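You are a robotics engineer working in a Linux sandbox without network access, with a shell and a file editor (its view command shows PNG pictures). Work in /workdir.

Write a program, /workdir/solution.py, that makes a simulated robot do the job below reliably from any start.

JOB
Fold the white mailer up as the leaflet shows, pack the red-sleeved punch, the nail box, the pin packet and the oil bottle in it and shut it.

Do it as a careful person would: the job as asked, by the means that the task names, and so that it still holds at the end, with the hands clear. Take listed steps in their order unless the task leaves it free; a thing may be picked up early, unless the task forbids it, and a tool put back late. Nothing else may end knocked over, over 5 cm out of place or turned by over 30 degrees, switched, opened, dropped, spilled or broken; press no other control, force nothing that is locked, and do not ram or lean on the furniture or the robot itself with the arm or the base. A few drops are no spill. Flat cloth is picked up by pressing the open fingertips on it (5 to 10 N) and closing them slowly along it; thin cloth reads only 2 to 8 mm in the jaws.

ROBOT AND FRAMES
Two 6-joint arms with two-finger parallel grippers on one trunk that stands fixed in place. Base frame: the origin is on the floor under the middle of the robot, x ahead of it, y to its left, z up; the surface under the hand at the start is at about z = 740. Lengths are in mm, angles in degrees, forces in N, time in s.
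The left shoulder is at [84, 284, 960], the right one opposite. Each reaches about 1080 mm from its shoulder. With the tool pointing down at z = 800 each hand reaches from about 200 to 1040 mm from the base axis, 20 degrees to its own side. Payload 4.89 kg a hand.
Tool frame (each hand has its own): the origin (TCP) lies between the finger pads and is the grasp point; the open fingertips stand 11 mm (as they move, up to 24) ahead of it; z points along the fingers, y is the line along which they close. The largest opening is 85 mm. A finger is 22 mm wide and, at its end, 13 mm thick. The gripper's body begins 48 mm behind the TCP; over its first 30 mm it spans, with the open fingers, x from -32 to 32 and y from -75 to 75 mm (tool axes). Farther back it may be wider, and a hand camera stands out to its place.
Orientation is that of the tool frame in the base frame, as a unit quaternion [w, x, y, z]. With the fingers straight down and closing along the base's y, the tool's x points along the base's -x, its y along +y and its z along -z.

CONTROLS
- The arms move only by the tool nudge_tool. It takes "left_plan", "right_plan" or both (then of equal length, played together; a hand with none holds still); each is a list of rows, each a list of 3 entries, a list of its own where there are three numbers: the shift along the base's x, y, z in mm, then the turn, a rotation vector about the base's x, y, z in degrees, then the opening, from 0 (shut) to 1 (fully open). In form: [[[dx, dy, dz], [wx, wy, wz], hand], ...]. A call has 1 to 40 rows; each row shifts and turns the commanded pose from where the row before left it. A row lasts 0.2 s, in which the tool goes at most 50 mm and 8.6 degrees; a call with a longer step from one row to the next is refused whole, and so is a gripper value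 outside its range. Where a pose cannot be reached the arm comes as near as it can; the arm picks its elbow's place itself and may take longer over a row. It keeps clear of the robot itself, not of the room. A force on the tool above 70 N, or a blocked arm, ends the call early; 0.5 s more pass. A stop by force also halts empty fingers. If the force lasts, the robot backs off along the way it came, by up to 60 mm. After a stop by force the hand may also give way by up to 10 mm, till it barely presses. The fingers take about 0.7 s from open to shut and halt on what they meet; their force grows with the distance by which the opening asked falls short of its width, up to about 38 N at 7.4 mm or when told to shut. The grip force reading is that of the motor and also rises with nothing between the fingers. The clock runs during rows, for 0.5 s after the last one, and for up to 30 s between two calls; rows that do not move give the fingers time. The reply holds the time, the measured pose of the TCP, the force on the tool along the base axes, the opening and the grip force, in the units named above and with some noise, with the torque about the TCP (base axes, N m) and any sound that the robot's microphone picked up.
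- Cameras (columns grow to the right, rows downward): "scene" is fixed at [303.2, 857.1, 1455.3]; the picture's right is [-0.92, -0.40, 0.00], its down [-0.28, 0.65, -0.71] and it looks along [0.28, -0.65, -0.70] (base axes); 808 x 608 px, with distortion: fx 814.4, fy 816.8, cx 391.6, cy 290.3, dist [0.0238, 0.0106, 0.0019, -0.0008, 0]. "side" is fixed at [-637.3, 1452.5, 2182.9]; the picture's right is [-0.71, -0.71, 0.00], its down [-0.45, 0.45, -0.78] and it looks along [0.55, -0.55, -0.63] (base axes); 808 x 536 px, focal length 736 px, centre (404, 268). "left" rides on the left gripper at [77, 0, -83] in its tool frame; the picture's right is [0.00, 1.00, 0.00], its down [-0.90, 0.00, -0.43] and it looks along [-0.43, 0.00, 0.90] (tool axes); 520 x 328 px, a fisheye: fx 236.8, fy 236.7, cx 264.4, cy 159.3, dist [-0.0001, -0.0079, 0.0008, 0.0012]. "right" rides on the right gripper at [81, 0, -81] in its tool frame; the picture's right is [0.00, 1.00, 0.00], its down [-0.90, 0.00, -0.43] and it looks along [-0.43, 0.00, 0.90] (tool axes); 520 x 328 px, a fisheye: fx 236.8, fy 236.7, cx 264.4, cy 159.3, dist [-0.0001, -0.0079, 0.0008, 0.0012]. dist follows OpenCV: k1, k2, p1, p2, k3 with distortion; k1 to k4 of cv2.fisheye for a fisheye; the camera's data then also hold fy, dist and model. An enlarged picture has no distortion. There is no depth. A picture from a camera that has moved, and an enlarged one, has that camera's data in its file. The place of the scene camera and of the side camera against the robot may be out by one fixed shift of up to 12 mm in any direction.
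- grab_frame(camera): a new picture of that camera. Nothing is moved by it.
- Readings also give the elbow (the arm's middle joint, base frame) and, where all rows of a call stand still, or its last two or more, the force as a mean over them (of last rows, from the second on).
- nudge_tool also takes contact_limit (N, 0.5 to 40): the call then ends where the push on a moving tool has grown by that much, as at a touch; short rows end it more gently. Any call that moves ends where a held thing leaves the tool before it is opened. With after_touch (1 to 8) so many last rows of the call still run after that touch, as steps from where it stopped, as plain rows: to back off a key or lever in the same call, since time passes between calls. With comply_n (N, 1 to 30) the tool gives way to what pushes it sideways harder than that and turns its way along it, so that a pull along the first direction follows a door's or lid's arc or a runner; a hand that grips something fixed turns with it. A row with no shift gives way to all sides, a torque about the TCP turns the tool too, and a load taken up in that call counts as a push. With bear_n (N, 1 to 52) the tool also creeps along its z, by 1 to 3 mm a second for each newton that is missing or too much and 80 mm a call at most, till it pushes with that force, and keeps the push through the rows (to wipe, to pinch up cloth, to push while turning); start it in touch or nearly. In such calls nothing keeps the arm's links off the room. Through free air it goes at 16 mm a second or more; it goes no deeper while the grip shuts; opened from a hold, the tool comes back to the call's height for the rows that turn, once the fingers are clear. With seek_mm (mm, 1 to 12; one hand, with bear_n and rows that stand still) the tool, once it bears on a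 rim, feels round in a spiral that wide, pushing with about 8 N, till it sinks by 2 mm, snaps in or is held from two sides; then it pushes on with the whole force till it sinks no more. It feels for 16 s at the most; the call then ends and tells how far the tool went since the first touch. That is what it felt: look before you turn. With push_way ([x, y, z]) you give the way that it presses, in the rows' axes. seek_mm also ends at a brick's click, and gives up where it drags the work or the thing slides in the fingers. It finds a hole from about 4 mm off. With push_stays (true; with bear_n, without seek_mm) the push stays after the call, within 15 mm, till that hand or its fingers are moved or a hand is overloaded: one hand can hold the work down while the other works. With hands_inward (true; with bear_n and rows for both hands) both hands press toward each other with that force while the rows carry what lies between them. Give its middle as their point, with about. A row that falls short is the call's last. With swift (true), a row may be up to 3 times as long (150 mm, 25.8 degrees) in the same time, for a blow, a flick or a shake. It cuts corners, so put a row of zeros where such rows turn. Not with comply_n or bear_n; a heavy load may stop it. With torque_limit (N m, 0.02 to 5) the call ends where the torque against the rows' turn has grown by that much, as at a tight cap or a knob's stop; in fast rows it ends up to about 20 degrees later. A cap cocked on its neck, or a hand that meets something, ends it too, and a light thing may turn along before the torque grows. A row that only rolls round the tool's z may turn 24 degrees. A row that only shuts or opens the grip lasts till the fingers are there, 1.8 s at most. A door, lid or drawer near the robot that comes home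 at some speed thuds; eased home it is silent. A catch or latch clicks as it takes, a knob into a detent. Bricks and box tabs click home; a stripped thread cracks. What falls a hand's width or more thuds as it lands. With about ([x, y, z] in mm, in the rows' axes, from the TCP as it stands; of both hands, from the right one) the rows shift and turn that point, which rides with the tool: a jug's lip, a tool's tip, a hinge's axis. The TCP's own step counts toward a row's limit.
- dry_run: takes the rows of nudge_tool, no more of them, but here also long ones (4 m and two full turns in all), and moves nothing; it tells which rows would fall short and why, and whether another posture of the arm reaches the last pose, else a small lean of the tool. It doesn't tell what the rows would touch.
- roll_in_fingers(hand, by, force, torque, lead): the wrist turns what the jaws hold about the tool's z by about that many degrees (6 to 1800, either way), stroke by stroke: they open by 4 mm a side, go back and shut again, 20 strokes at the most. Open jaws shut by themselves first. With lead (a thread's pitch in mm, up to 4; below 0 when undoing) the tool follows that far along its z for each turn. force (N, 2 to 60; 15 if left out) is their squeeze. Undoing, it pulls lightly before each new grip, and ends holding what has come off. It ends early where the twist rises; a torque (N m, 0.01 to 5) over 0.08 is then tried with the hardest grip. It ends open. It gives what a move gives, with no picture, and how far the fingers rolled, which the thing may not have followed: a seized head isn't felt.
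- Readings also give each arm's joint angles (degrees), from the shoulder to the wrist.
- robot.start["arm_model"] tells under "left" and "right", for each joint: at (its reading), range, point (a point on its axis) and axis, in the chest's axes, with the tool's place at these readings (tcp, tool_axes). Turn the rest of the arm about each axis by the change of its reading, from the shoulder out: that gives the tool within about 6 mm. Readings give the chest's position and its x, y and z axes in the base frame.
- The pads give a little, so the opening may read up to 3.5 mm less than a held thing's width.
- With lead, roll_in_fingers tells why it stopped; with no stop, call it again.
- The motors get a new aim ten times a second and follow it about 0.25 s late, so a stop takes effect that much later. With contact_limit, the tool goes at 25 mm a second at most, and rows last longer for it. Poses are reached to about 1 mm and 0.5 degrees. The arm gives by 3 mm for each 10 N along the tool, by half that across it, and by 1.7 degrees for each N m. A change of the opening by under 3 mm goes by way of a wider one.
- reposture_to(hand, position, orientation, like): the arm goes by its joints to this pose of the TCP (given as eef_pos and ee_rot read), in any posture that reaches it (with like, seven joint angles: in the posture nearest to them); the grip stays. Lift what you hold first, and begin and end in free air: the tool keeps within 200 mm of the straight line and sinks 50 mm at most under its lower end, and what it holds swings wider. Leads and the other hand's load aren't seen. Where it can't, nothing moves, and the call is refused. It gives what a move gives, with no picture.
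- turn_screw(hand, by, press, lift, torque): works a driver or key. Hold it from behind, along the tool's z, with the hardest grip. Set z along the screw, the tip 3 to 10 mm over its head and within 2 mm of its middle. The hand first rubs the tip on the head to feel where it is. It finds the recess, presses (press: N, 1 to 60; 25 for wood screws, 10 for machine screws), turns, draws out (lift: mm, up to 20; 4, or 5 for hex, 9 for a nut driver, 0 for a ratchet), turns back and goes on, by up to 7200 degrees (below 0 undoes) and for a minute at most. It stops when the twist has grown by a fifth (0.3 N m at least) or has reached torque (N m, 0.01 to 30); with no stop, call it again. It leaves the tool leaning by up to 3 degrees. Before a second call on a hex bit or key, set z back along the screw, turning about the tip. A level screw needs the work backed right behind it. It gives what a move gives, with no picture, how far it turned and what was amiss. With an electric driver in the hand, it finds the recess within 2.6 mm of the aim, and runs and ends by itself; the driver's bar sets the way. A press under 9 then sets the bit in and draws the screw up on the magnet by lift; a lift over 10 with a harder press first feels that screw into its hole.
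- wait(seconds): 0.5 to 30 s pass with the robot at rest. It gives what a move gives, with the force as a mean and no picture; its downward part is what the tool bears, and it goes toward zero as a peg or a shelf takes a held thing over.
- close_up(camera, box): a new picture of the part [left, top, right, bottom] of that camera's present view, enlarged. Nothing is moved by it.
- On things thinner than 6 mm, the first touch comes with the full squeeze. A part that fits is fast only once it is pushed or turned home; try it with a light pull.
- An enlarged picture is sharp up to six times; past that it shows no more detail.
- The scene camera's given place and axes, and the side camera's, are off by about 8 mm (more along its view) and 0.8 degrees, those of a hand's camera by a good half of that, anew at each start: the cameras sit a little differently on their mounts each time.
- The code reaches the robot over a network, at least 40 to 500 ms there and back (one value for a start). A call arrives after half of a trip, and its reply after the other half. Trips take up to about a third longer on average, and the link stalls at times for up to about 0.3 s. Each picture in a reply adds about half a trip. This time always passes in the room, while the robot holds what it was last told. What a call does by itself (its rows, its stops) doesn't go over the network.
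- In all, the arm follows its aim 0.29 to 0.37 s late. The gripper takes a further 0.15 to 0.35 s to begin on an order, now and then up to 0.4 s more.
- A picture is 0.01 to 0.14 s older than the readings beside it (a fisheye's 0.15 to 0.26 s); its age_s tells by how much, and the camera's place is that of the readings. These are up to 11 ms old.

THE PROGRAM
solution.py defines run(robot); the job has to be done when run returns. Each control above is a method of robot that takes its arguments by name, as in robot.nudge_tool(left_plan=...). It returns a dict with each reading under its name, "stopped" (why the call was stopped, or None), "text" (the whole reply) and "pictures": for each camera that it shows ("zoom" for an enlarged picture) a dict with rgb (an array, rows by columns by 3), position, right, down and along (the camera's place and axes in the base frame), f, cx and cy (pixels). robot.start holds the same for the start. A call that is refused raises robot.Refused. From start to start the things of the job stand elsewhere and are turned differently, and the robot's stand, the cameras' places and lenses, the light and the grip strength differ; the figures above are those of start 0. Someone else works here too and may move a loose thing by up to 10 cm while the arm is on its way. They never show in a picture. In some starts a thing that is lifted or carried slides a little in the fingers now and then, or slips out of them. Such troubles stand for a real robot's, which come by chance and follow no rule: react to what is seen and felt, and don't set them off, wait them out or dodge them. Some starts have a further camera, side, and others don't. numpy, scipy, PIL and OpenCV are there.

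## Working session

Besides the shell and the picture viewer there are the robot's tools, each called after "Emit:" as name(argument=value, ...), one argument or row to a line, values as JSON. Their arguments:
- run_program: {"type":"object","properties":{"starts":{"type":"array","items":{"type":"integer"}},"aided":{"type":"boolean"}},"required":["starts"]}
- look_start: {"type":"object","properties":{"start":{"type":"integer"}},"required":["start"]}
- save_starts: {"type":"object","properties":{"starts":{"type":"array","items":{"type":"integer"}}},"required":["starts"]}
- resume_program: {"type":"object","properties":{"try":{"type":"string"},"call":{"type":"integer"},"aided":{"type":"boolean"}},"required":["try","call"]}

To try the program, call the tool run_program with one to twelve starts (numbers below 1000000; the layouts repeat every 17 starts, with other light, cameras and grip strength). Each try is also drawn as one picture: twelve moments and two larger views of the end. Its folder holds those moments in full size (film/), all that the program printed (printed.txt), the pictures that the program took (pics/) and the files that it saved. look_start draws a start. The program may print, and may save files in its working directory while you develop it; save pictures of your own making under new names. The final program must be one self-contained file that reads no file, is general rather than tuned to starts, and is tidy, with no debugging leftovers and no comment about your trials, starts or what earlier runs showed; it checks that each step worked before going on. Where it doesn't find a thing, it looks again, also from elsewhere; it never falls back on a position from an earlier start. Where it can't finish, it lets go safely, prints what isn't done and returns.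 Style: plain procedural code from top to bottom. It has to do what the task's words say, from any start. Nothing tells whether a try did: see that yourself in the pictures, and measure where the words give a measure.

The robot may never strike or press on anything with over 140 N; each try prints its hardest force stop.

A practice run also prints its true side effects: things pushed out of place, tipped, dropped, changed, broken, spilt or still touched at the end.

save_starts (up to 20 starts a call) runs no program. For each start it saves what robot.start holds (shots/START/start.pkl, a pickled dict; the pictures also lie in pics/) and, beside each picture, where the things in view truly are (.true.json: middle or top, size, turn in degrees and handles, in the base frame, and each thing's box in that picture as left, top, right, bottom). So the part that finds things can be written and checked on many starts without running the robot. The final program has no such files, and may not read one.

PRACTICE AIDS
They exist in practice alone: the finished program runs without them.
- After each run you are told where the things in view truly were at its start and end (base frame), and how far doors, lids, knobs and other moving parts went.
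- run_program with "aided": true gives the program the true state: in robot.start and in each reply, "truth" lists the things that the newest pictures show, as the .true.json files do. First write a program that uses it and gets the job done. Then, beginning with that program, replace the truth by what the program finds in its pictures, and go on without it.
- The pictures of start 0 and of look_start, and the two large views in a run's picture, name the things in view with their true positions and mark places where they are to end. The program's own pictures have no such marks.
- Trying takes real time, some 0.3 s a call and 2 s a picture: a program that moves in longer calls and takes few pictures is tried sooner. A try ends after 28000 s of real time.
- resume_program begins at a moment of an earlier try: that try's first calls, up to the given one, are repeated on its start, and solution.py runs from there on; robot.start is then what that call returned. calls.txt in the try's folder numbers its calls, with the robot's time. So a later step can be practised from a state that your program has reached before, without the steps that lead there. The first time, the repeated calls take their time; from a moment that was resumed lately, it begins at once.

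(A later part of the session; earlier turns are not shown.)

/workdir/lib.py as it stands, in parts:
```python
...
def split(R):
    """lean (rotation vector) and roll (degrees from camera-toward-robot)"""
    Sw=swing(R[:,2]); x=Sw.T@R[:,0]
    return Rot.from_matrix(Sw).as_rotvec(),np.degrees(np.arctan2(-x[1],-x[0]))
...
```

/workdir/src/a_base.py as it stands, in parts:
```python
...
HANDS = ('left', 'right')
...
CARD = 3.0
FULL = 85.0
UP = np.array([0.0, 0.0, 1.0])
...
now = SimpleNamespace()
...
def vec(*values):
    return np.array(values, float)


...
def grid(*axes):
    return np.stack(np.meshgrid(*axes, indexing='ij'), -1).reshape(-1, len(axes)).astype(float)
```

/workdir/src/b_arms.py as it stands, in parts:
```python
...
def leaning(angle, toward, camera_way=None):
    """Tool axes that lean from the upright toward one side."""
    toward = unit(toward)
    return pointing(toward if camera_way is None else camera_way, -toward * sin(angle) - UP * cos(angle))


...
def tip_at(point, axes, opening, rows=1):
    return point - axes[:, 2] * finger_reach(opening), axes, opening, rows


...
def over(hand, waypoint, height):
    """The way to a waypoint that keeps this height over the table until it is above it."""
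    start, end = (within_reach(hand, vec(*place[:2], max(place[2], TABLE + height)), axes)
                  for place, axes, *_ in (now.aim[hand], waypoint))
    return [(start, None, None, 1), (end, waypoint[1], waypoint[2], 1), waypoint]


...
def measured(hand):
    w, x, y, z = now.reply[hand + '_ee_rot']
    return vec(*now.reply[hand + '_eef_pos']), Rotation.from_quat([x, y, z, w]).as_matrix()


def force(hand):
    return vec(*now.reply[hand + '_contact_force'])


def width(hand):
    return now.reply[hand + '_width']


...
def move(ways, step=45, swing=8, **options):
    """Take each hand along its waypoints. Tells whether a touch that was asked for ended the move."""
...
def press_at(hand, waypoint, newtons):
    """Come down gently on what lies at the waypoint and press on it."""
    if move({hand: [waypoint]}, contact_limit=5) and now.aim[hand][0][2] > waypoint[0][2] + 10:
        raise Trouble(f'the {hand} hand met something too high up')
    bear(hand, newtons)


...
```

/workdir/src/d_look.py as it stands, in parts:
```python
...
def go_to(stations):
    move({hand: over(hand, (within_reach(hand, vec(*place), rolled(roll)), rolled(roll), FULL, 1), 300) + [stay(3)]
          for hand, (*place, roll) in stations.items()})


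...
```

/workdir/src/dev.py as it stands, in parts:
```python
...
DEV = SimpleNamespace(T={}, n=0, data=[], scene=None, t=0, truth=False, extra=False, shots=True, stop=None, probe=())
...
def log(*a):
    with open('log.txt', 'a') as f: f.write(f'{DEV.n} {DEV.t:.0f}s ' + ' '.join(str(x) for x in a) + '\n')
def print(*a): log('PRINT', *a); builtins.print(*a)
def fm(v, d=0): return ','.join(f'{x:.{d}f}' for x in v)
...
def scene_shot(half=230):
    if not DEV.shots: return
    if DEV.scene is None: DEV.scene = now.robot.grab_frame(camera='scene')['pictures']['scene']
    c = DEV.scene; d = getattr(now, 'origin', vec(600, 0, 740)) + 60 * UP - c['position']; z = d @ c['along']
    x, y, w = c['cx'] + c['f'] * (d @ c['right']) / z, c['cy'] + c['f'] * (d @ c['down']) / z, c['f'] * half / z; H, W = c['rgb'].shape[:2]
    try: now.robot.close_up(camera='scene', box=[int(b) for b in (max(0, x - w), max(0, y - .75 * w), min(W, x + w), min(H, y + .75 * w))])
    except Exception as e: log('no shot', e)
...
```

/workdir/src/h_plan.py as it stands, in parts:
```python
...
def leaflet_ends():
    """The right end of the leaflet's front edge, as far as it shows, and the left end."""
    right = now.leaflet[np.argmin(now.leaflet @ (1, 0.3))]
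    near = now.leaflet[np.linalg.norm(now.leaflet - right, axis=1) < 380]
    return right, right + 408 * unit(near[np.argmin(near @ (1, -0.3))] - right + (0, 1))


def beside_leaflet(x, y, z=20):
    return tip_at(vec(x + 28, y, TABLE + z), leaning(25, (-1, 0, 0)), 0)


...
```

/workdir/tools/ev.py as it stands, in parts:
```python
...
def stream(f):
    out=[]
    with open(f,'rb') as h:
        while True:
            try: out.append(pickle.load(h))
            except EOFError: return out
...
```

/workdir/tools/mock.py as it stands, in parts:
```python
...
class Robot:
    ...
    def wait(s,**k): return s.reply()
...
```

View /workdir/v/s.png

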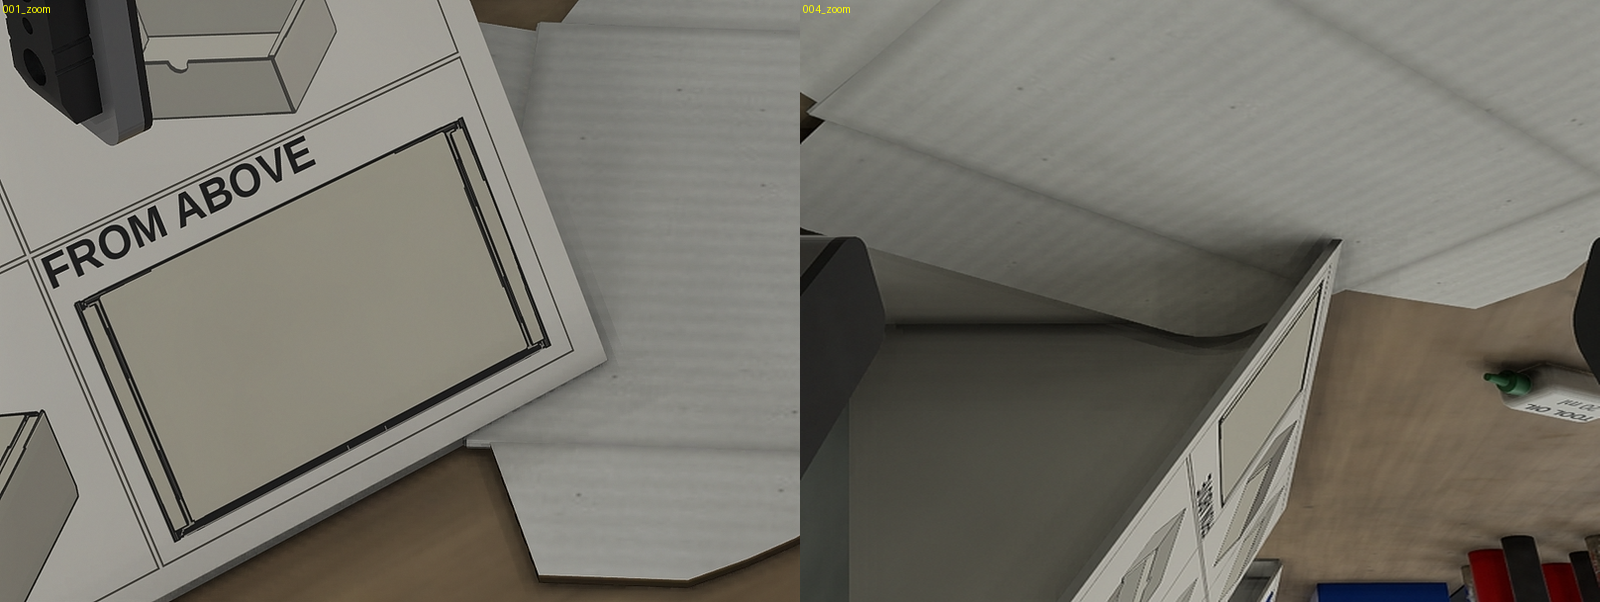

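```bash
cd /workdir && cat > e/opt.py <<'EOF'
def slide_leaflet_off(end):
    x, y = leaflet_ends()[0]
    spots = grid(range(-60, 61, 10), range(-60, 181, 10), [CARD]) @ now.axes.T + now.origin
    spot = min(spots, key=lambda spot: abs(spot[0] - x) + 3 * abs(spot[1] - y + 250))
    axes, start = leaning(8, (0, -1, 0)), max(y - 115, spot[1] + 135)
    move({'right': over('right', tip_at(spot + 25 * UP, axes, FULL), 150),
          'left': over('left', beside_leaflet(x, start, 110), 150)})
    press_at('right', tip_at(spot + 10 * UP, axes, FULL), 50)
    move({'left': [beside_leaflet(x, start)]}, step=25)
    move({'left': [beside_leaflet(x, end + 30)]}, contact_limit=2)
    y0 = now.aim['left'][0][1]; m0 = vec(*DEV.T['white mailer']['centre'])
    for d in range(6, 150, 6):
        move({'left': [beside_leaflet(x, y0 + d)]}, step=3)
        m = vec(*DEV.T['white mailer']['centre']) - m0
        log(d, 'L', fm(force('left')), 'R', fm(force('right')), 'M', fm(m), DEV.T['white mailer']['yaw'], DEV.T['leaflet']['centre'], DEV.T['leaflet']['yaw'], DEV.T['leaflet']['tilt'])
        if np.linalg.norm(m) > 25 or y0 + d > end + 30: break
    scene_shot(300)
    raise SystemError('stop')
EOF
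./mk2 src/dev.py e/opt.py
```

```text
1710 solution.py
```

Emit:
run_program(
  starts=[10],
  aided=true,
)

```text
start 10: the program ran to its end; ended at 29 s after 17 calls; force stops 0; side effects: set box is still touched; picture: runs/063_start10/film.png
truly, at the start (base frame, mm): white mailer middle [650.0, -16.0, 743.0], turned -44.0 degrees; red-sleeved punch middle [500.0, -309.0, 762.0], turned 8.0 degrees; white mailer inside top [653.0, -13.0, 745.0], turned -44.0 degrees; nail box middle [463.0, 291.0, 751.0], turned 98.0 degrees; pin packet middle [528.0, 397.0, 749.0], turned -179.0 degrees; oil bottle middle [644.0, 333.0, 749.0], turned -32.0 degrees; white mailer right front ear middle [682.0, -171.0, 745.0], turned to -0.0 degrees (shut 90.0, open 0.0); white mailer right wall top middle [774.0, -137.0, 744.0], turned to -0.5 degrees (shut 90.0, open 0.0); white mailer right inner wall middle [798.0, -160.0, 743.0], turned to -0.1 degrees (shut 90.0, open 0.0); white mailer right outer wall middle [750.0, -113.0, 744.0], turned to -1.5 degrees (shut 90.0, open 0.0); white mailer front wall middle [588.0, -80.0, 743.0], turned to 0.1 degrees (shut 90.0, open 0.0); punch rest middle [500.0, -308.0, 745.0], turned 8.0 degrees; white mailer right back ear middle [805.0, -44.0, 745.0], turned to -0.3 degrees (shut 90.0, open 0.0); leaflet middle [844.0, 379.0, 873.0], turned -91.0 degrees; white mailer left lid wing middle [689.0, 195.0, 742.0], turned to -0.0 degrees (shut 90.0, open 0.0); white mailer back wall middle [713.0, 48.0, 743.0], turned to 0.2 degrees (shut 90.0, open 0.0)
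truly, at the end (base frame, mm): white mailer middle [670.0, 22.0, 741.0], turned -42.0 degrees; red-sleeved punch middle [500.0, -309.0, 762.0], turned 8.0 degrees; white mailer inside top [673.0, 25.0, 743.0], turned -42.0 degrees; nail box middle [463.0, 291.0, 751.0], turned 98.0 degrees; pin packet middle [528.0, 397.0, 749.0], turned -179.0 degrees; oil bottle middle [644.0, 333.0, 749.0], turned -32.0 degrees; white mailer lid middle [788.0, 154.0, 745.0], turned to -3.7 degrees (shut 90.0, open 0.0); white mailer right back ear middle [827.0, 0.0, 744.0], turned to 1.0 degrees (shut 90.0, open 0.0); white mailer back wall middle [730.0, 89.0, 743.0], turned to 3.7 degrees (shut 90.0, open 0.0); white mailer tuck flap middle [845.0, 217.0, 748.0], turned to 5.0 degrees (shut 90.0, open 0.0); white mailer left lid wing middle [700.0, 235.0, 746.0], turned to 0.3 degrees (shut 90.0, open 0.0); white mailer right outer wall middle [774.0, -71.0, 742.0], turned to 0.2 degrees (shut 90.0, open 0.0); white mailer right wall top middle [799.0, -93.0, 742.0], turned to -0.2 degrees (shut 90.0, open 0.0); white mailer right lid wing middle [878.0, 75.0, 745.0], turned to -0.0 degrees (shut 90.0, open 0.0); white mailer right inner wall middle [824.0, -115.0, 742.0], turned to -0.1 degrees (shut 90.0, open 0.0); white mailer left back ear middle [631.0, 175.0, 744.0], turned to 1.0 degrees (shut 90.0, open 0.0)
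truly, parts that move: white mailer right front ear turns from 90 (shut) to 0 (open) degrees: -0 at the start, -0 to -0 on the way, -0 at the end; white mailer right wall top turns from 90 (shut) to 0 (open) degrees: -0.5 at the start, -0.5 to -0.5 on the way, -0.5 at the end; white mailer right inner wall turns from 90 (shut) to 0 (open) degrees: -0.1 at the start, -0.1 to -0.1 on the way, -0.1 at the end; white mailer right outer wall turns from 90 (shut) to 0 (open) degrees: -1.5 at the start, -1.5 to -1.5 on the way, -1.5 at the end; white mailer front wall turns from 90 (shut) to 0 (open) degrees: 0.1 at the start, 0.1 to 0.1 on the way, 0.1 at the end; white mailer right back ear turns from 90 (shut) to 0 (open) degrees: -0.3 at the start, -0.3 to -0.3 on the way, -0.3 at the end; white mailer left lid wing turns from 90 (shut) to 0 (open) degrees: -0 at the start, -0 to -0 on the way, -0 at the end; white mailer back wall turns from 90 (shut) to 0 (open) degrees: 0.2 at the start, 0.2 to 0.2 on the way, 0.2 at the end
CRASH
```

```bash
cd /workdir && ./lg 063 150 | head -32
```

```text
063_start10 14:12
0 0s find at 648,-18 -44.3 err 0.5,-2.8,7.5 -0.3  [1.00 2.5]
0 0s things 
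5 15s    * slide_leaflet_off:1702<attempt:307<free_blank:1499 row 1 (left hand): the force on the tool changed by as much as was as
6 17s 6 L -6,1,9 R -3,-0,47 M 0,1,1 -43.0 [844.0, 379.0, 873.0] -91.0 0
7 18s 12 L -2,-1,2 R -10,-1,57 M 1,2,1 -43.0 [844.0, 379.0, 873.0] -91.0 0
8 19s 18 L -2,0,3 R -5,0,48 M 1,2,0 -43.0 [844.0, 379.0, 873.0] -91.0 0
9 21s 24 L -1,-5,-0 R -4,1,46 M 2,3,0 -43.0 [844.0, 379.0, 873.0] -91.0 0
10 22s 30 L 6,-17,-9 R -10,2,59 M 2,4,0 -43.0 [844.0, 379.0, 873.0] -91.0 0
11 23s 36 L -3,-19,2 R 2,9,27 M 4,9,0 -43.0 [844.0, 379.0, 873.0] -91.0 0
12 24s 42 L -3,-16,5 R 2,9,23 M 6,13,0 -43.0 [844.0, 379.0, 873.0] -91.0 0
13 26s 48 L -2,-19,4 R -2,9,41 M 7,17,0 -42.0 [844.0, 379.0, 873.0] -91.0 0
14 27s 54 L -3,-25,2 R 0,13,38 M 8,20,0 -42.0 [844.0, 379.0, 873.0] -91.0 0
15 28s 60 L -4,-27,3 R -1,14,41 M 9,24,0 -42.0 [844.0, 379.0, 873.0] -91.0 0
17 28s Traceback (most recent call last):
  File "solution.py", line 1689, in run
    try: real_run(Proxy(robot))
         ~~~~~~~~^^^^^^^^^^^^^^
  File "solution.py", line 1529, in run
    free_blank([prepare(hand, robot.start['pictures'][hand]) for hand in HANDS])
    ~~~~~~~~~~^^^^^^^^^^^^^^^^^^^^^^^^^^^^^^^^^^^^^^^^^^^^^^^^^^^^^^^^^^^^^^^^^^
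  File "solution.py", line 1499, in free_blank
    attempt(slide_leaflet_off, end)
    ~~~~~~~^^^^^^^^^^^^^^^^^^^^^^^^
  File "solution.py", line 307, in attempt
    step(*arguments)
    ~~~~^^^^^^^^^^^^
  File "solution.py", line 1710, in slide_leaflet_off
    raise SystemError('stop')
SystemError: stop

CRASH
```

```bash
cd /workdir && sed -i "s/axes, FULL), 50)/axes, FULL), 35)/; s/for d in range(6, 150, 6)/for d in range(12, 190, 12)/; s/step=3)/step=4)/; s/raise SystemError('stop')/move({'left': [beside_leaflet(x, end), beside_leaflet(x - 100, end, 200)], 'right': [shifted('right', 150 * UP)]}); find_blank(); now.robot.wait(seconds=4); log(DEV.T['white mailer'], DEV.T['leaflet']['centre'], DEV.T['leaflet']['yaw']); scene_shot(300); raise SystemExit/" e/opt.py && cat >> e/opt.py <<'EOF'
_run = real_run
def real_run(robot):
    try: _run(robot)
    except SystemExit: pass
def withdraw(): raise SystemExit
def survey(): raise SystemExit
EOF
./mk2 src/dev.py e/opt.py
```

```text
1716 solution.py
```

Emit:
run_program(
  starts=[1,7,15],
  aided=true,
)

```text
start 1: the program ran to its end; ended at 23 s after 9 calls; force stops 1, the hardest at 70 N; side effects: set box is still touched; set box back is still touched; picture: runs/064_start1/film.png
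truly, at the start (base frame, mm): white mailer middle [602.0, 94.0, 746.0], turned -121.0 degrees; red-sleeved punch middle [618.0, -274.0, 762.0], turned -29.0 degrees; white mailer inside top [606.0, 92.0, 748.0], turned -121.0 degrees; nail box middle [431.0, 204.0, 751.0], turned 145.0 degrees; pin packet middle [575.0, 490.0, 749.0], turned -137.0 degrees; oil bottle middle [489.0, 351.0, 749.0], turned 92.0 degrees; white mailer right inner wall middle [497.0, -83.0, 746.0], turned to 0.2 degrees (shut 90.0, open 0.0); white mailer right back ear middle [611.0, -64.0, 750.0], turned to -0.0 degrees (shut 90.0, open 0.0); white mailer right wall top middle [514.0, -55.0, 746.0], turned to 0.1 degrees (shut 90.0, open 0.0); white mailer right outer wall middle [531.0, -26.0, 746.0], turned to -0.7 degrees (shut 90.0, open 0.0); white mailer right lid wing middle [694.0, -100.0, 750.0], turned to -0.0 degrees (shut 90.0, open 0.0); punch rest middle [619.0, -273.0, 745.0], turned -29.0 degrees; leaflet middle [780.0, 513.0, 873.0], turned -92.0 degrees; white mailer right front ear middle [460.0, 26.0, 742.0], turned to 0.5 degrees (shut 90.0, open 0.0); white mailer back wall middle [679.0, 48.0, 750.0], turned to -2.8 degrees (shut 90.0, open 0.0); white mailer left front ear middle [594.0, 251.0, 742.0], turned to 0.3 degrees (shut 90.0, open 0.0)
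truly, at the end (base frame, mm): white mailer middle [623.0, 124.0, 742.0], turned -120.0 degrees; red-sleeved punch middle [618.0, -274.0, 762.0], turned -29.0 degrees; white mailer inside top [626.0, 122.0, 744.0], turned -120.0 degrees; nail box middle [431.0, 204.0, 751.0], turned 145.0 degrees; pin packet middle [575.0, 490.0, 749.0], turned -137.0 degrees; oil bottle middle [489.0, 351.0, 749.0], turned 92.0 degrees; white mailer back wall middle [701.0, 79.0, 742.0], turned to -1.4 degrees (shut 90.0, open 0.0); white mailer left inner wall middle [725.0, 303.0, 746.0], turned to -1.5 degrees (shut 90.0, open 0.0); white mailer left wall top middle [709.0, 274.0, 745.0], turned to -0.9 degrees (shut 90.0, open 0.0); white mailer left outer wall middle [692.0, 244.0, 744.0], turned to 2.9 degrees (shut 90.0, open 0.0); white mailer left front ear middle [611.0, 281.0, 742.0], turned to 0.3 degrees (shut 90.0, open 0.0); white mailer lid middle [777.0, 36.0, 741.0], turned to 0.9 degrees (shut 90.0, open 0.0); white mailer right back ear middle [635.0, -34.0, 743.0], turned to 1.3 degrees (shut 90.0, open 0.0); white mailer left back ear middle [765.0, 194.0, 742.0], turned to 0.7 degrees (shut 90.0, open 0.0); white mailer right outer wall middle [554.0, 3.0, 742.0], turned to 0.5 degrees (shut 90.0, open 0.0); white mailer front wall middle [545.0, 168.0, 742.0], turned to 0.9 degrees (shut 90.0, open 0.0)
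truly, parts that move: white mailer right inner wall turns from 90 (shut) to 0 (open) degrees: 0.2 at the start, 0.2 to 0.2 on the way, 0.2 at the end; white mailer right back ear turns from 90 (shut) to 0 (open) degrees: -0 at the start, -0 to -0 on the way, -0 at the end; white mailer right wall top turns from 90 (shut) to 0 (open) degrees: 0.1 at the start, 0.1 to 0.1 on the way, 0.1 at the end; white mailer right outer wall turns from 90 (shut) to 0 (open) degrees: -0.7 at the start, -0.7 to -0.7 on the way, -0.7 at the end; white mailer right lid wing turns from 90 (shut) to 0 (open) degrees: -0 at the start, -0 to -0 on the way, -0 at the end; white mailer right front ear turns from 90 (shut) to 0 (open) degrees: 0.5 at the start, 0.5 to 0.5 on the way, 0.5 at the end; white mailer back wall turns from 90 (shut) to 0 (open) degrees: -2.8 at the start, -2.8 to -2.8 on the way, -2.8 at the end; white mailer left front ear turns from 90 (shut) to 0 (open) degrees: 0.3 at the start, 0.3 to 0.3 on the way, 0.3 at the end
slide_leaflet_off: stopped in row 3 (right hand): the force on the tool passed its limit at 70 N (the readings are from after the stop); the commanded pose is now the measured one

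start 7: the program ran to its end; ended at 24 s after 8 calls; force stops 1, the hardest at 70 N; side effects: set box is still touched; picture: runs/064_start7/film.png
truly, at the start (base frame, mm): white mailer middle [715.0, -142.0, 749.0], turned -27.0 degrees; red-sleeved punch middle [681.0, -409.0, 762.0], turned -45.0 degrees; white mailer inside top [717.0, -138.0, 750.0], turned -27.0 degrees; nail box middle [522.0, 158.0, 751.0], turned 0.0 degrees; pin packet middle [633.0, 157.0, 749.0], turned -138.0 degrees; oil bottle middle [448.0, 82.0, 749.0], turned 87.0 degrees; punch rest middle [682.0, -408.0, 745.0], turned -45.0 degrees; white mailer front wall middle [674.0, -221.0, 749.0], turned to 0.0 degrees (shut 90.0, open 0.0); white mailer right front ear middle [791.0, -280.0, 758.0], turned to -0.0 degrees (shut 90.0, open 0.0); white mailer left front ear middle [558.0, -160.0, 742.0], turned to 2.9 degrees (shut 90.0, open 0.0); leaflet middle [858.0, 354.0, 873.0], turned -87.0 degrees; white mailer right outer wall middle [838.0, -206.0, 757.0], turned to -1.2 degrees (shut 90.0, open 0.0); white mailer right wall top middle [868.0, -221.0, 759.0], turned to -0.0 degrees (shut 90.0, open 0.0); white mailer right inner wall middle [898.0, -236.0, 760.0], turned to -0.0 degrees (shut 90.0, open 0.0); white mailer left outer wall middle [591.0, -78.0, 742.0], turned to 3.4 degrees (shut 90.0, open 0.0); white mailer left lid wing middle [690.0, 71.0, 742.0], turned to 3.6 degrees (shut 90.0, open 0.0)
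truly, at the end (base frame, mm): white mailer middle [727.0, -110.0, 742.0], turned -26.0 degrees; red-sleeved punch middle [681.0, -409.0, 762.0], turned -45.0 degrees; white mailer inside top [729.0, -106.0, 744.0], turned -26.0 degrees; nail box middle [522.0, 158.0, 751.0], turned 0.0 degrees; pin packet middle [633.0, 157.0, 749.0], turned -138.0 degrees; oil bottle middle [448.0, 82.0, 749.0], turned 87.0 degrees; white mailer back wall middle [767.0, -29.0, 743.0], turned to 2.0 degrees (shut 90.0, open 0.0); white mailer tuck flap middle [843.0, 125.0, 750.0], turned to -2.5 degrees (shut 90.0, open 0.0); white mailer right back ear middle [883.0, -89.0, 744.0], turned to -0.0 degrees (shut 90.0, open 0.0); white mailer left lid wing middle [699.0, 103.0, 747.0], turned to 1.0 degrees (shut 90.0, open 0.0); white mailer lid middle [805.0, 49.0, 747.0], turned to 0.7 degrees (shut 90.0, open 0.0); white mailer right outer wall middle [851.0, -171.0, 743.0], turned to 0.6 degrees (shut 90.0, open 0.0); white mailer front wall middle [687.0, -190.0, 742.0], turned to 0.2 degrees (shut 90.0, open 0.0); white mailer right wall top middle [882.0, -186.0, 744.0], turned to -0.0 degrees (shut 90.0, open 0.0); white mailer right lid wing middle [913.0, -3.0, 747.0], turned to -0.0 degrees (shut 90.0, open 0.0); white mailer right front ear middle [805.0, -247.0, 743.0], turned to 0.3 degrees (shut 90.0, open 0.0)
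truly, parts that move: white mailer front wall turns from 90 (shut) to 0 (open) degrees: 0 at the start, 0 to 0 on the way, 0 at the end; white mailer right front ear turns from 90 (shut) to 0 (open) degrees: -0 at the start, -0 to -0 on the way, -0 at the end; white mailer left front ear turns from 90 (shut) to 0 (open) degrees: 2.9 at the start, 2.9 to 2.9 on the way, 2.9 at the end; white mailer right outer wall turns from 90 (shut) to 0 (open) degrees: -1.2 at the start, -1.2 to -1.2 on the way, -1.2 at the end; white mailer right wall top turns from 90 (shut) to 0 (open) degrees: -0 at the start, -0 to -0 on the way, -0 at the end; white mailer right inner wall turns from 90 (shut) to 0 (open) degrees: -0 at the start, -0 to -0 on the way, -0 at the end; white mailer left outer wall turns from 90 (shut) to 0 (open) degrees: 3.4 at the start, 3.4 to 3.4 on the way, 3.4 at the end; white mailer left lid wing turns from 90 (shut) to 0 (open) degrees: 3.6 at the start, 3.6 to 3.6 on the way, 3.6 at the end
slide_leaflet_off: stopped in row 3 (right hand): the force on the tool passed its limit at 70 N (the readings are from after the stop); the commanded pose is now the measured one

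start 15: the program ran to its end; ended at 19 s after 9 calls; force stops 1, the hardest at 70 N; side effects: set box is still touched; set box back is still touched; set box lid is still touched; picture: runs/064_start15/film.png
truly, at the start (base frame, mm): white mailer middle [673.0, -43.0, 743.0], turned -116.0 degrees; red-sleeved punch middle [755.0, -332.0, 762.0], turned 172.0 degrees; white mailer inside top [676.0, -45.0, 745.0], turned -116.0 degrees; nail box middle [452.0, 122.0, 751.0], turned -111.0 degrees; pin packet middle [527.0, 29.0, 749.0], turned 101.0 degrees; oil bottle middle [641.0, 225.0, 749.0], turned 2.0 degrees; leaflet middle [861.0, 334.0, 873.0], turned -89.0 degrees; white mailer right inner wall middle [581.0, -228.0, 743.0], turned to -0.0 degrees (shut 90.0, open 0.0); white mailer left inner wall middle [764.0, 142.0, 744.0], turned to 0.9 degrees (shut 90.0, open 0.0); white mailer right wall top middle [596.0, -198.0, 743.0], turned to -0.1 degrees (shut 90.0, open 0.0); white mailer left wall top middle [750.0, 112.0, 743.0], turned to -0.0 degrees (shut 90.0, open 0.0); white mailer left front ear middle [652.0, 114.0, 742.0], turned to 0.3 degrees (shut 90.0, open 0.0); white mailer right outer wall middle [611.0, -168.0, 743.0], turned to -0.0 degrees (shut 90.0, open 0.0); white mailer left outer wall middle [734.0, 82.0, 743.0], turned to -0.0 degrees (shut 90.0, open 0.0); white mailer right back ear middle [693.0, -200.0, 745.0], turned to -0.0 degrees (shut 90.0, open 0.0); white mailer right front ear middle [536.0, -121.0, 742.0], turned to 0.1 degrees (shut 90.0, open 0.0)
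truly, at the end (base frame, mm): white mailer middle [678.0, -26.0, 742.0], turned -116.0 degrees; red-sleeved punch middle [755.0, -332.0, 762.0], turned 172.0 degrees; white mailer inside top [681.0, -27.0, 744.0], turned -116.0 degrees; nail box middle [452.0, 122.0, 751.0], turned -111.0 degrees; pin packet middle [527.0, 29.0, 749.0], turned 101.0 degrees; oil bottle middle [641.0, 225.0, 749.0], turned 2.0 degrees; white mailer back wall middle [759.0, -64.0, 742.0], turned to -1.2 degrees (shut 90.0, open 0.0); white mailer left wall top middle [752.0, 130.0, 746.0], turned to -1.5 degrees (shut 90.0, open 0.0); white mailer left inner wall middle [767.0, 160.0, 746.0], turned to -1.9 degrees (shut 90.0, open 0.0); white mailer left outer wall middle [738.0, 100.0, 744.0], turned to 3.6 degrees (shut 90.0, open 0.0); white mailer lid middle [838.0, -102.0, 742.0], turned to 0.5 degrees (shut 90.0, open 0.0); white mailer left back ear middle [814.0, 55.0, 742.0], turned to 0.5 degrees (shut 90.0, open 0.0); white mailer left lid wing middle [890.0, 5.0, 742.0], turned to 0.3 degrees (shut 90.0, open 0.0); white mailer left front ear middle [655.0, 131.0, 742.0], turned to 0.3 degrees (shut 90.0, open 0.0); white mailer right back ear middle [701.0, -182.0, 743.0], turned to 1.3 degrees (shut 90.0, open 0.0); white mailer right lid wing middle [787.0, -210.0, 742.0], turned to 0.8 degrees (shut 90.0, open 0.0)
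truly, parts that move: white mailer right inner wall turns from 90 (shut) to 0 (open) degrees: -0 at the start, -0 to -0 on the way, -0 at the end; white mailer left inner wall turns from 90 (shut) to 0 (open) degrees: 0.9 at the start, 0.9 to 0.9 on the way, 0.9 at the end; white mailer right wall top turns from 90 (shut) to 0 (open) degrees: -0.1 at the start, -0.1 to -0.1 on the way, -0.1 at the end; white mailer left wall top turns from 90 (shut) to 0 (open) degrees: -0 at the start, -0 to -0 on the way, -0 at the end; white mailer left front ear turns from 90 (shut) to 0 (open) degrees: 0.3 at the start, 0.3 to 0.3 on the way, 0.3 at the end; white mailer right outer wall turns from 90 (shut) to 0 (open) degrees: -0 at the start, -0 to -0 on the way, -0 at the end; white mailer left outer wall turns from 90 (shut) to 0 (open) degrees: -0 at the start, -0 to -0 on the way, -0 at the end; white mailer right back ear turns from 90 (shut) to 0 (open) degrees: -0 at the start, -0 to -0 on the way, -0 at the end
slide_leaflet_off: stopped in row 3 (right hand): the force on the tool passed its limit at 70 N (the readings are from after the stop); the commanded pose is now the measured one
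```

```bash
cd /workdir && ./lg 064 170 | sed -E "s/'name.*'centre'/centre/"
```

```text
064_start1 14:16
0 0s find at 605,93 -121.1 err -1.1,2.8,-2.9 -0.1  [0.99 2.6]
0 0s things 
5 16s    * slide_leaflet_off:1702<attempt:307<free_blank:1499 row 2 (left hand): the force on the tool changed by as much as was as
6 18s 12 L 0,-0,-1 R -3,-0,35 M 0,0,0 -119.0 [780.0, 513.0, 873.0] -92.0 0
7 20s 24 L -2,-11,-3 R -2,8,31 M 2,3,1 -119.0 [780.0, 513.0, 873.0] -92.0 0
8 21s 36 L 2,-17,-5 R 2,15,33 M 4,10,0 -120.0 [780.0, 513.0, 873.0] -92.0 0
9 22s    * slide_leaflet_off:1705<attempt:307<free_blank:1499 row 3 (right hand): the force on the tool passed its limit at 70 N (t
9 22s PRINT slide_leaflet_off: stopped in row 3 (right hand): the force on the tool passed its limit at 70 N (the readings are from after the stop); the commanded pose is
slide_leaflet_off: stopped in row 3 (right hand): the force on the tool passed its limit at 70 N (the readings are from after the stop); the commanded pose is now the measured one
064_start15 14:16
0 0s find at 676,-46 -116.2 err 1.5,4.1,-1.2 -0.2  [0.99 2.4]
0 0s things 
5 14s    * slide_leaflet_off:1702<attempt:307<free_blank:1499 row 1 (left hand): the force on the tool changed by as much as was as
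6 15s 12 L -0,-1,0 R -3,-2,34 M 0,0,0 -116.0 [861.0, 334.0, 873.0] -89.0 0
7 16s 24 L 3,-12,0 R -4,0,34 M 1,1,0 -116.0 [861.0, 334.0, 873.0] -89.0 0
8 18s 36 L 0,-25,-1 R -3,12,31 M 2,6,0 -116.0 [861.0, 334.0, 873.0] -89.0 0
9 19s    * slide_leaflet_off:1705<attempt:307<free_blank:1499 row 3 (right hand): the force on the tool passed its limit at 70 N (t
9 19s PRINT slide_leaflet_off: stopped in row 3 (right hand): the force on the tool passed its limit at 70 N (the readings are from after the stop); the commanded pose is
slide_leaflet_off: stopped in row 3 (right hand): the force on the tool passed its limit at 70 N (the readings are from after the stop); the commanded pose is now the measured one
064_start7 14:16
0 0s find at 710,-143 -27.2 err -3.3,-3.3,10.2 -0.2  [0.99 2.5]
0 0s things 
5 18s    * slide_leaflet_off:1702<attempt:307<free_blank:1499 row 3 (left hand): the force on the tool changed by as much as was as
6 20s 12 L -4,-1,4 R -4,-1,34 M 0,1,0 -26.0 [858.0, 354.0, 873.0] -87.0 0
7 22s 24 L -0,-10,2 R -2,1,35 M 1,2,0 -26.0 [858.0, 354.0, 873.0] -87.0 0
8 24s    * slide_leaflet_off:1705<attempt:307<free_blank:1499 row 3 (right hand): the force on the tool passed its limit at 70 N (t
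8 24s PRINT slide_leaflet_off: stopped in row 3 (right hand): the force on the tool passed its limit at 70 N (the readings are from after the stop); the commanded pose is
slide_leaflet_off: stopped in row 3 (right hand): the force on the tool passed its limit at 70 N (the readings are from after the stop); the commanded pose is now the measured one
```

```bash
cd /workdir
./lg 055 170 | head -24; ./tr 055 26 75 150 | grep -v -E "park|withdraw"; python3 - <<'EOF'
exec(open('tools/ev.py').read().split("if __name__")[0])
for run in ('054','055'):
  last=None
  for r in stream(glob.glob(f'runs/{run}*/data.pkl')[0]):
    if r['kind']=='view' and r['t']<260 and r['hand']=='left':
        T=r['T']; L=T.get('leaflet',{}); m=T['white mailer']
        print(run,r['n'],round(r['t']),'M',m['centre'],m['yaw'],m['tilt'],'L',L.get('centre'),L.get('yaw'),round(L.get('t',-1)))
EOF
```

```text
055_start7 14:16
21 44s calibrate at 758,-93 -18.8 err 0.3,0.8,0.6 0.2  [1.00 2.8] [0.77 0.6] [0.87 0.6] [1.02 0.5]
27 54s things punch 662,-383 m2.5 h32 err -5.1,4.8 1 | nail box 520,157 m2.0 h22 err -2.0,-0.6 1 | pin packet 635,156 m2.9 h18 err -0.4,2.0 -179 | oil bottle 447,73 m3.3 
43 99s calibrate at 731,-201 -18.8 err -0.8,0.1,0.3 0.2  [1.00 0.5]
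49 110s things punch 659,-386 m2.3 h32 err -4.4,0.7 0 | nail box 522,157 m1.6 h22 err -0.5,-0.9 2 | pin packet 632,157 m3.2 h18 err 1.1,-0.9 -179 | oil bottle 447,72 m2.8
65 161s calibrate at 623,-173 -18.9 err -0.5,0.6,0.2 0.1  [1.01 0.5]
71 171s things punch 660,-387 m1.9 h32 err -3.1,0.6 0 | nail box 523,158 m1.7 h22 err 1.2,0.0 1 | pin packet 634,155 m3.5 h18 err 0.3,1.9 178 | oil bottle 448,74 m2.7 h18
71 171s place 570,-20
71 171s place 560,30
71 171s place 590,30
71 171s shift nail box 475,330 60
73 182s   spot nail box 523,159 m1.8 h22 err 1.4,0.5 1
80 200s shift pin packet 685,240 120
82 205s   spot pin packet 634,158 m2.7 h18 err -1.8,-0.0 -180
85 213s PRINT shift_thing: the left hand missed the pin packet
88 218s shift pin packet 685,240 120
90 222s   spot pin packet 677,213 m4.4 h55 err 8.8,0.2 -89
92 228s   spot pin packet 685,218 m1.9 h18 err -0.6,1.7 179
94 234s   spot pin packet 686,221 m2.8 h18 err -3.6,0.4 179
101 253s shift oil bottle 640,330 90
103 259s   spot oil bottle 447,73 m3.0 h18 err 0.5,0.7 0
113 286s look at 620,-173 -18.9 err -2.8,0.3,-0.1 0.1  [1.01 0.7]
124 328s look at 570,-18 -90.1 err -1.4,-0.8,0.1 -0.1  [1.00 0.6]
142 390s look at 572,-12 -90.4 err -0.6,0.0,-0.7 -0.4 fr=34/31 ba=31/29 [1.00 0.7]
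29 pinch_slots:735<move_blank:1381<attempt:307 |l -493,458,320 w85.3 F0,0,1 |R -110,-1,34 w48.3 F0,0,1 M0,-1,7 y-19 t3 lo2
30 press_at:267<pinch_slots:736<move_blank:1381 |l -493,458,320 w85.3 F0,0,1 |R -111,0,15 w48.3 F0,1,0 M0,-1,7 y-19 t3 lo2
31 bear:262<press_at:269<pinch_slots:736 |l -493,458,320 w85.3 F0,-1,-0 |R -112,-1,12 w48.8 F1,0,2 M-1,-4,0 y-21 t0 
32 bear:262<pinch_slots:738<move_blank:1381 |l -493,458,320 w85.3 F0,0,0 |R -113,-1,11 w36.5 F1,-1,5 M-2,-1,1 y-19 t0 
33 move_blank:1386<attempt:307<free_blank:1395 |R -106,0,12 w36.5 F-1,0,0 M3,0,4 y-19 t1 
34 let_go:282<move_blank:1387<attempt:307 |R -106,-3,75 w47.6 F0,1,-0 M3,0,2 y-19 t0 
51 pinch_slots:735<move_blank:1381<attempt:307 |R 114,-1,33 w48.6 F0,0,1 M1,0,2 y-19 t0 
52 press_at:267<pinch_slots:736<move_blank:1381 |R 111,0,14 w48.6 F-1,-1,0 M1,0,2 y-19 t0 
53 bear:262<press_at:269<pinch_slots:736 |R 110,0,8 w48.8 F-1,0,3 M1,0,2 y-19 t0 
54 bear:262<pinch_slots:738<move_blank:1381 |R 112,1,7 w36.6 F-1,0,4 M3,1,2 y-19 t0 
55 move_blank:1386<attempt:307<free_blank:1395 |R 108,-2,12 w36.6 F1,1,1 M-2,-1,8 y-19 t1 
56 let_go:282<move_blank:1387<attempt:307 |R 107,-2,75 w48.0 F-1,1,0 M-1,-2,2 y-19 t0 
72 pick:992<shift_thing:1029 |L -200,281,135 w85.3 F-1,0,-1 |r 45,45,351 w84.9 F0,-1,0 M1,-1,2 y-19 t0 
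74 pick:1000<shift_thing:1029 |L -199,285,40 w66.8 F0,0,0 |r 45,44,351 w84.9 F1,0,-0 M1,-1,2 y-19 t0 
75 feel_along:256<pick:1001<shift_thing:1029 |L -197,284,9 w66.8 F0,0,-1 |r 45,44,351 w84.9 F0,1,-0 M1,-1,2 y-19 t0 
054 2 3 M [717.0, -131.0, 750.0] -26.0 4 L [858.0, 354.0, 873.0] -87.0 0
054 5 10 M [726.0, -118.0, 749.0] -25.0 4 L [858.0, 354.0, 873.0] -87.0 0
054 8 18 M [758.0, -108.0, 750.0] -20.0 4 L [858.0, 354.0, 873.0] -87.0 0
054 11 24 M [758.0, -97.0, 752.0] -18.0 4 L [858.0, 354.0, 873.0] -87.0 0
054 14 29 M [757.0, -94.0, 748.0] -19.0 3 L [858.0, 354.0, 873.0] -87.0 0
054 17 34 M [757.0, -94.0, 748.0] -19.0 3 L [858.0, 354.0, 873.0] -87.0 0
055 2 3 M [717.0, -131.0, 750.0] -26.0 4 L [858.0, 354.0, 873.0] -87.0 0
055 5 11 M [727.0, -118.0, 749.0] -25.0 4 L [858.0, 354.0, 873.0] -87.0 0
055 8 18 M [758.0, -107.0, 751.0] -20.0 4 L [858.0, 354.0, 873.0] -87.0 0
055 11 24 M [758.0, -97.0, 752.0] -18.0 4 L [858.0, 354.0, 873.0] -87.0 0
055 14 31 M [757.0, -94.0, 748.0] -19.0 3 L [858.0, 354.0, 873.0] -87.0 0
055 17 38 M [757.0, -94.0, 748.0] -19.0 3 L [858.0, 354.0, 873.0] -87.0 0
055 20 44 M [757.0, -94.0, 748.0] -19.0 3 L [858.0, 354.0, 873.0] -87.0 0
055 23 50 M [757.0, -94.0, 748.0] -19.0 3 L [858.0, 354.0, 873.0] -87.0 0
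055 26 54 M [757.0, -94.0, 748.0] -19.0 3 L [858.0, 354.0, 873.0] -87.0 0
055 36 86 M [732.0, -201.0, 742.0] -19.0 0 L [858.0, 354.0, 873.0] -87.0 0
055 39 94 M [732.0, -201.0, 742.0] -19.0 0 L [858.0, 354.0, 873.0] -87.0 0
055 42 99 M [732.0, -201.0, 742.0] -19.0 0 L [858.0, 354.0, 873.0] -87.0 0
055 45 105 M [732.0, -201.0, 742.0] -19.0 0 L [858.0, 354.0, 873.0] -87.0 0
055 48 110 M [732.0, -201.0, 742.0] -19.0 0 L [858.0, 354.0, 873.0] -87.0 0
055 58 148 M [623.0, -174.0, 742.0] -19.0 0 L [858.0, 354.0, 873.0] -87.0 0
055 61 155 M [623.0, -174.0, 742.0] -19.0 0 L [858.0, 354.0, 873.0] -87.0 0
055 64 161 M [623.0, -174.0, 742.0] -19.0 0 L [858.0, 354.0, 873.0] -87.0 0
055 67 166 M [623.0, -174.0, 742.0] -19.0 0 L [858.0, 354.0, 873.0] -87.0 0
055 70 171 M [623.0, -174.0, 742.0] -19.0 0 L [858.0, 354.0, 873.0] -87.0 0
055 73 182 M [623.0, -174.0, 742.0] -19.0 0 L [858.0, 354.0, 873.0] -87.0 0
055 82 205 M [623.0, -174.0, 742.0] -19.0 0 L [875.0, 390.0, 873.0] -97.0 205
055 90 222 M [623.0, -174.0, 742.0] -19.0 0 L [875.0, 390.0, 873.0] -97.0 222
055 92 228 M [623.0, -174.0, 742.0] -19.0 0 L [875.0, 390.0, 873.0] -97.0 228
055 94 234 M [623.0, -174.0, 742.0] -19.0 0 L [875.0, 390.0, 873.0] -97.0 234
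055 103 259 M [623.0, -174.0, 742.0] -19.0 0 L [875.0, 390.0, 873.0] -97.0 253
```

```bash
cd /workdir && cat > e/opt.py <<'EOF'
def real_run(robot):
    vars(now).update(robot=robot, reply=robot.start, held={}, clicks=0, rehearsal=None, wood={}, calibrated=False,
                     mount={hand: np.zeros(6) for hand in HANDS}, side=-1, things={})
    now.aim = {hand: (*measured(hand), min(FULL, width(hand))) for hand in HANDS}
    y = DEV.T['white mailer']['centre'][1]
    go_to({'left': (680, y + 330, 1130, 0)})
    last = None
    for i in range(9):
        robot.grab_frame(camera='left')
        m, L = DEV.T['white mailer'], DEV.T.get('leaflet', {})
        log('M', m['centre'], m['yaw'], m['tilt'], 'L', L.get('centre'), L.get('yaw'), L.get('t'))
        if m['centre'] == last: break
        last = m['centre']
        robot.wait(seconds=7)
EOF
./mk2 src/dev.py e/opt.py
```

```text
1706 solution.py
```

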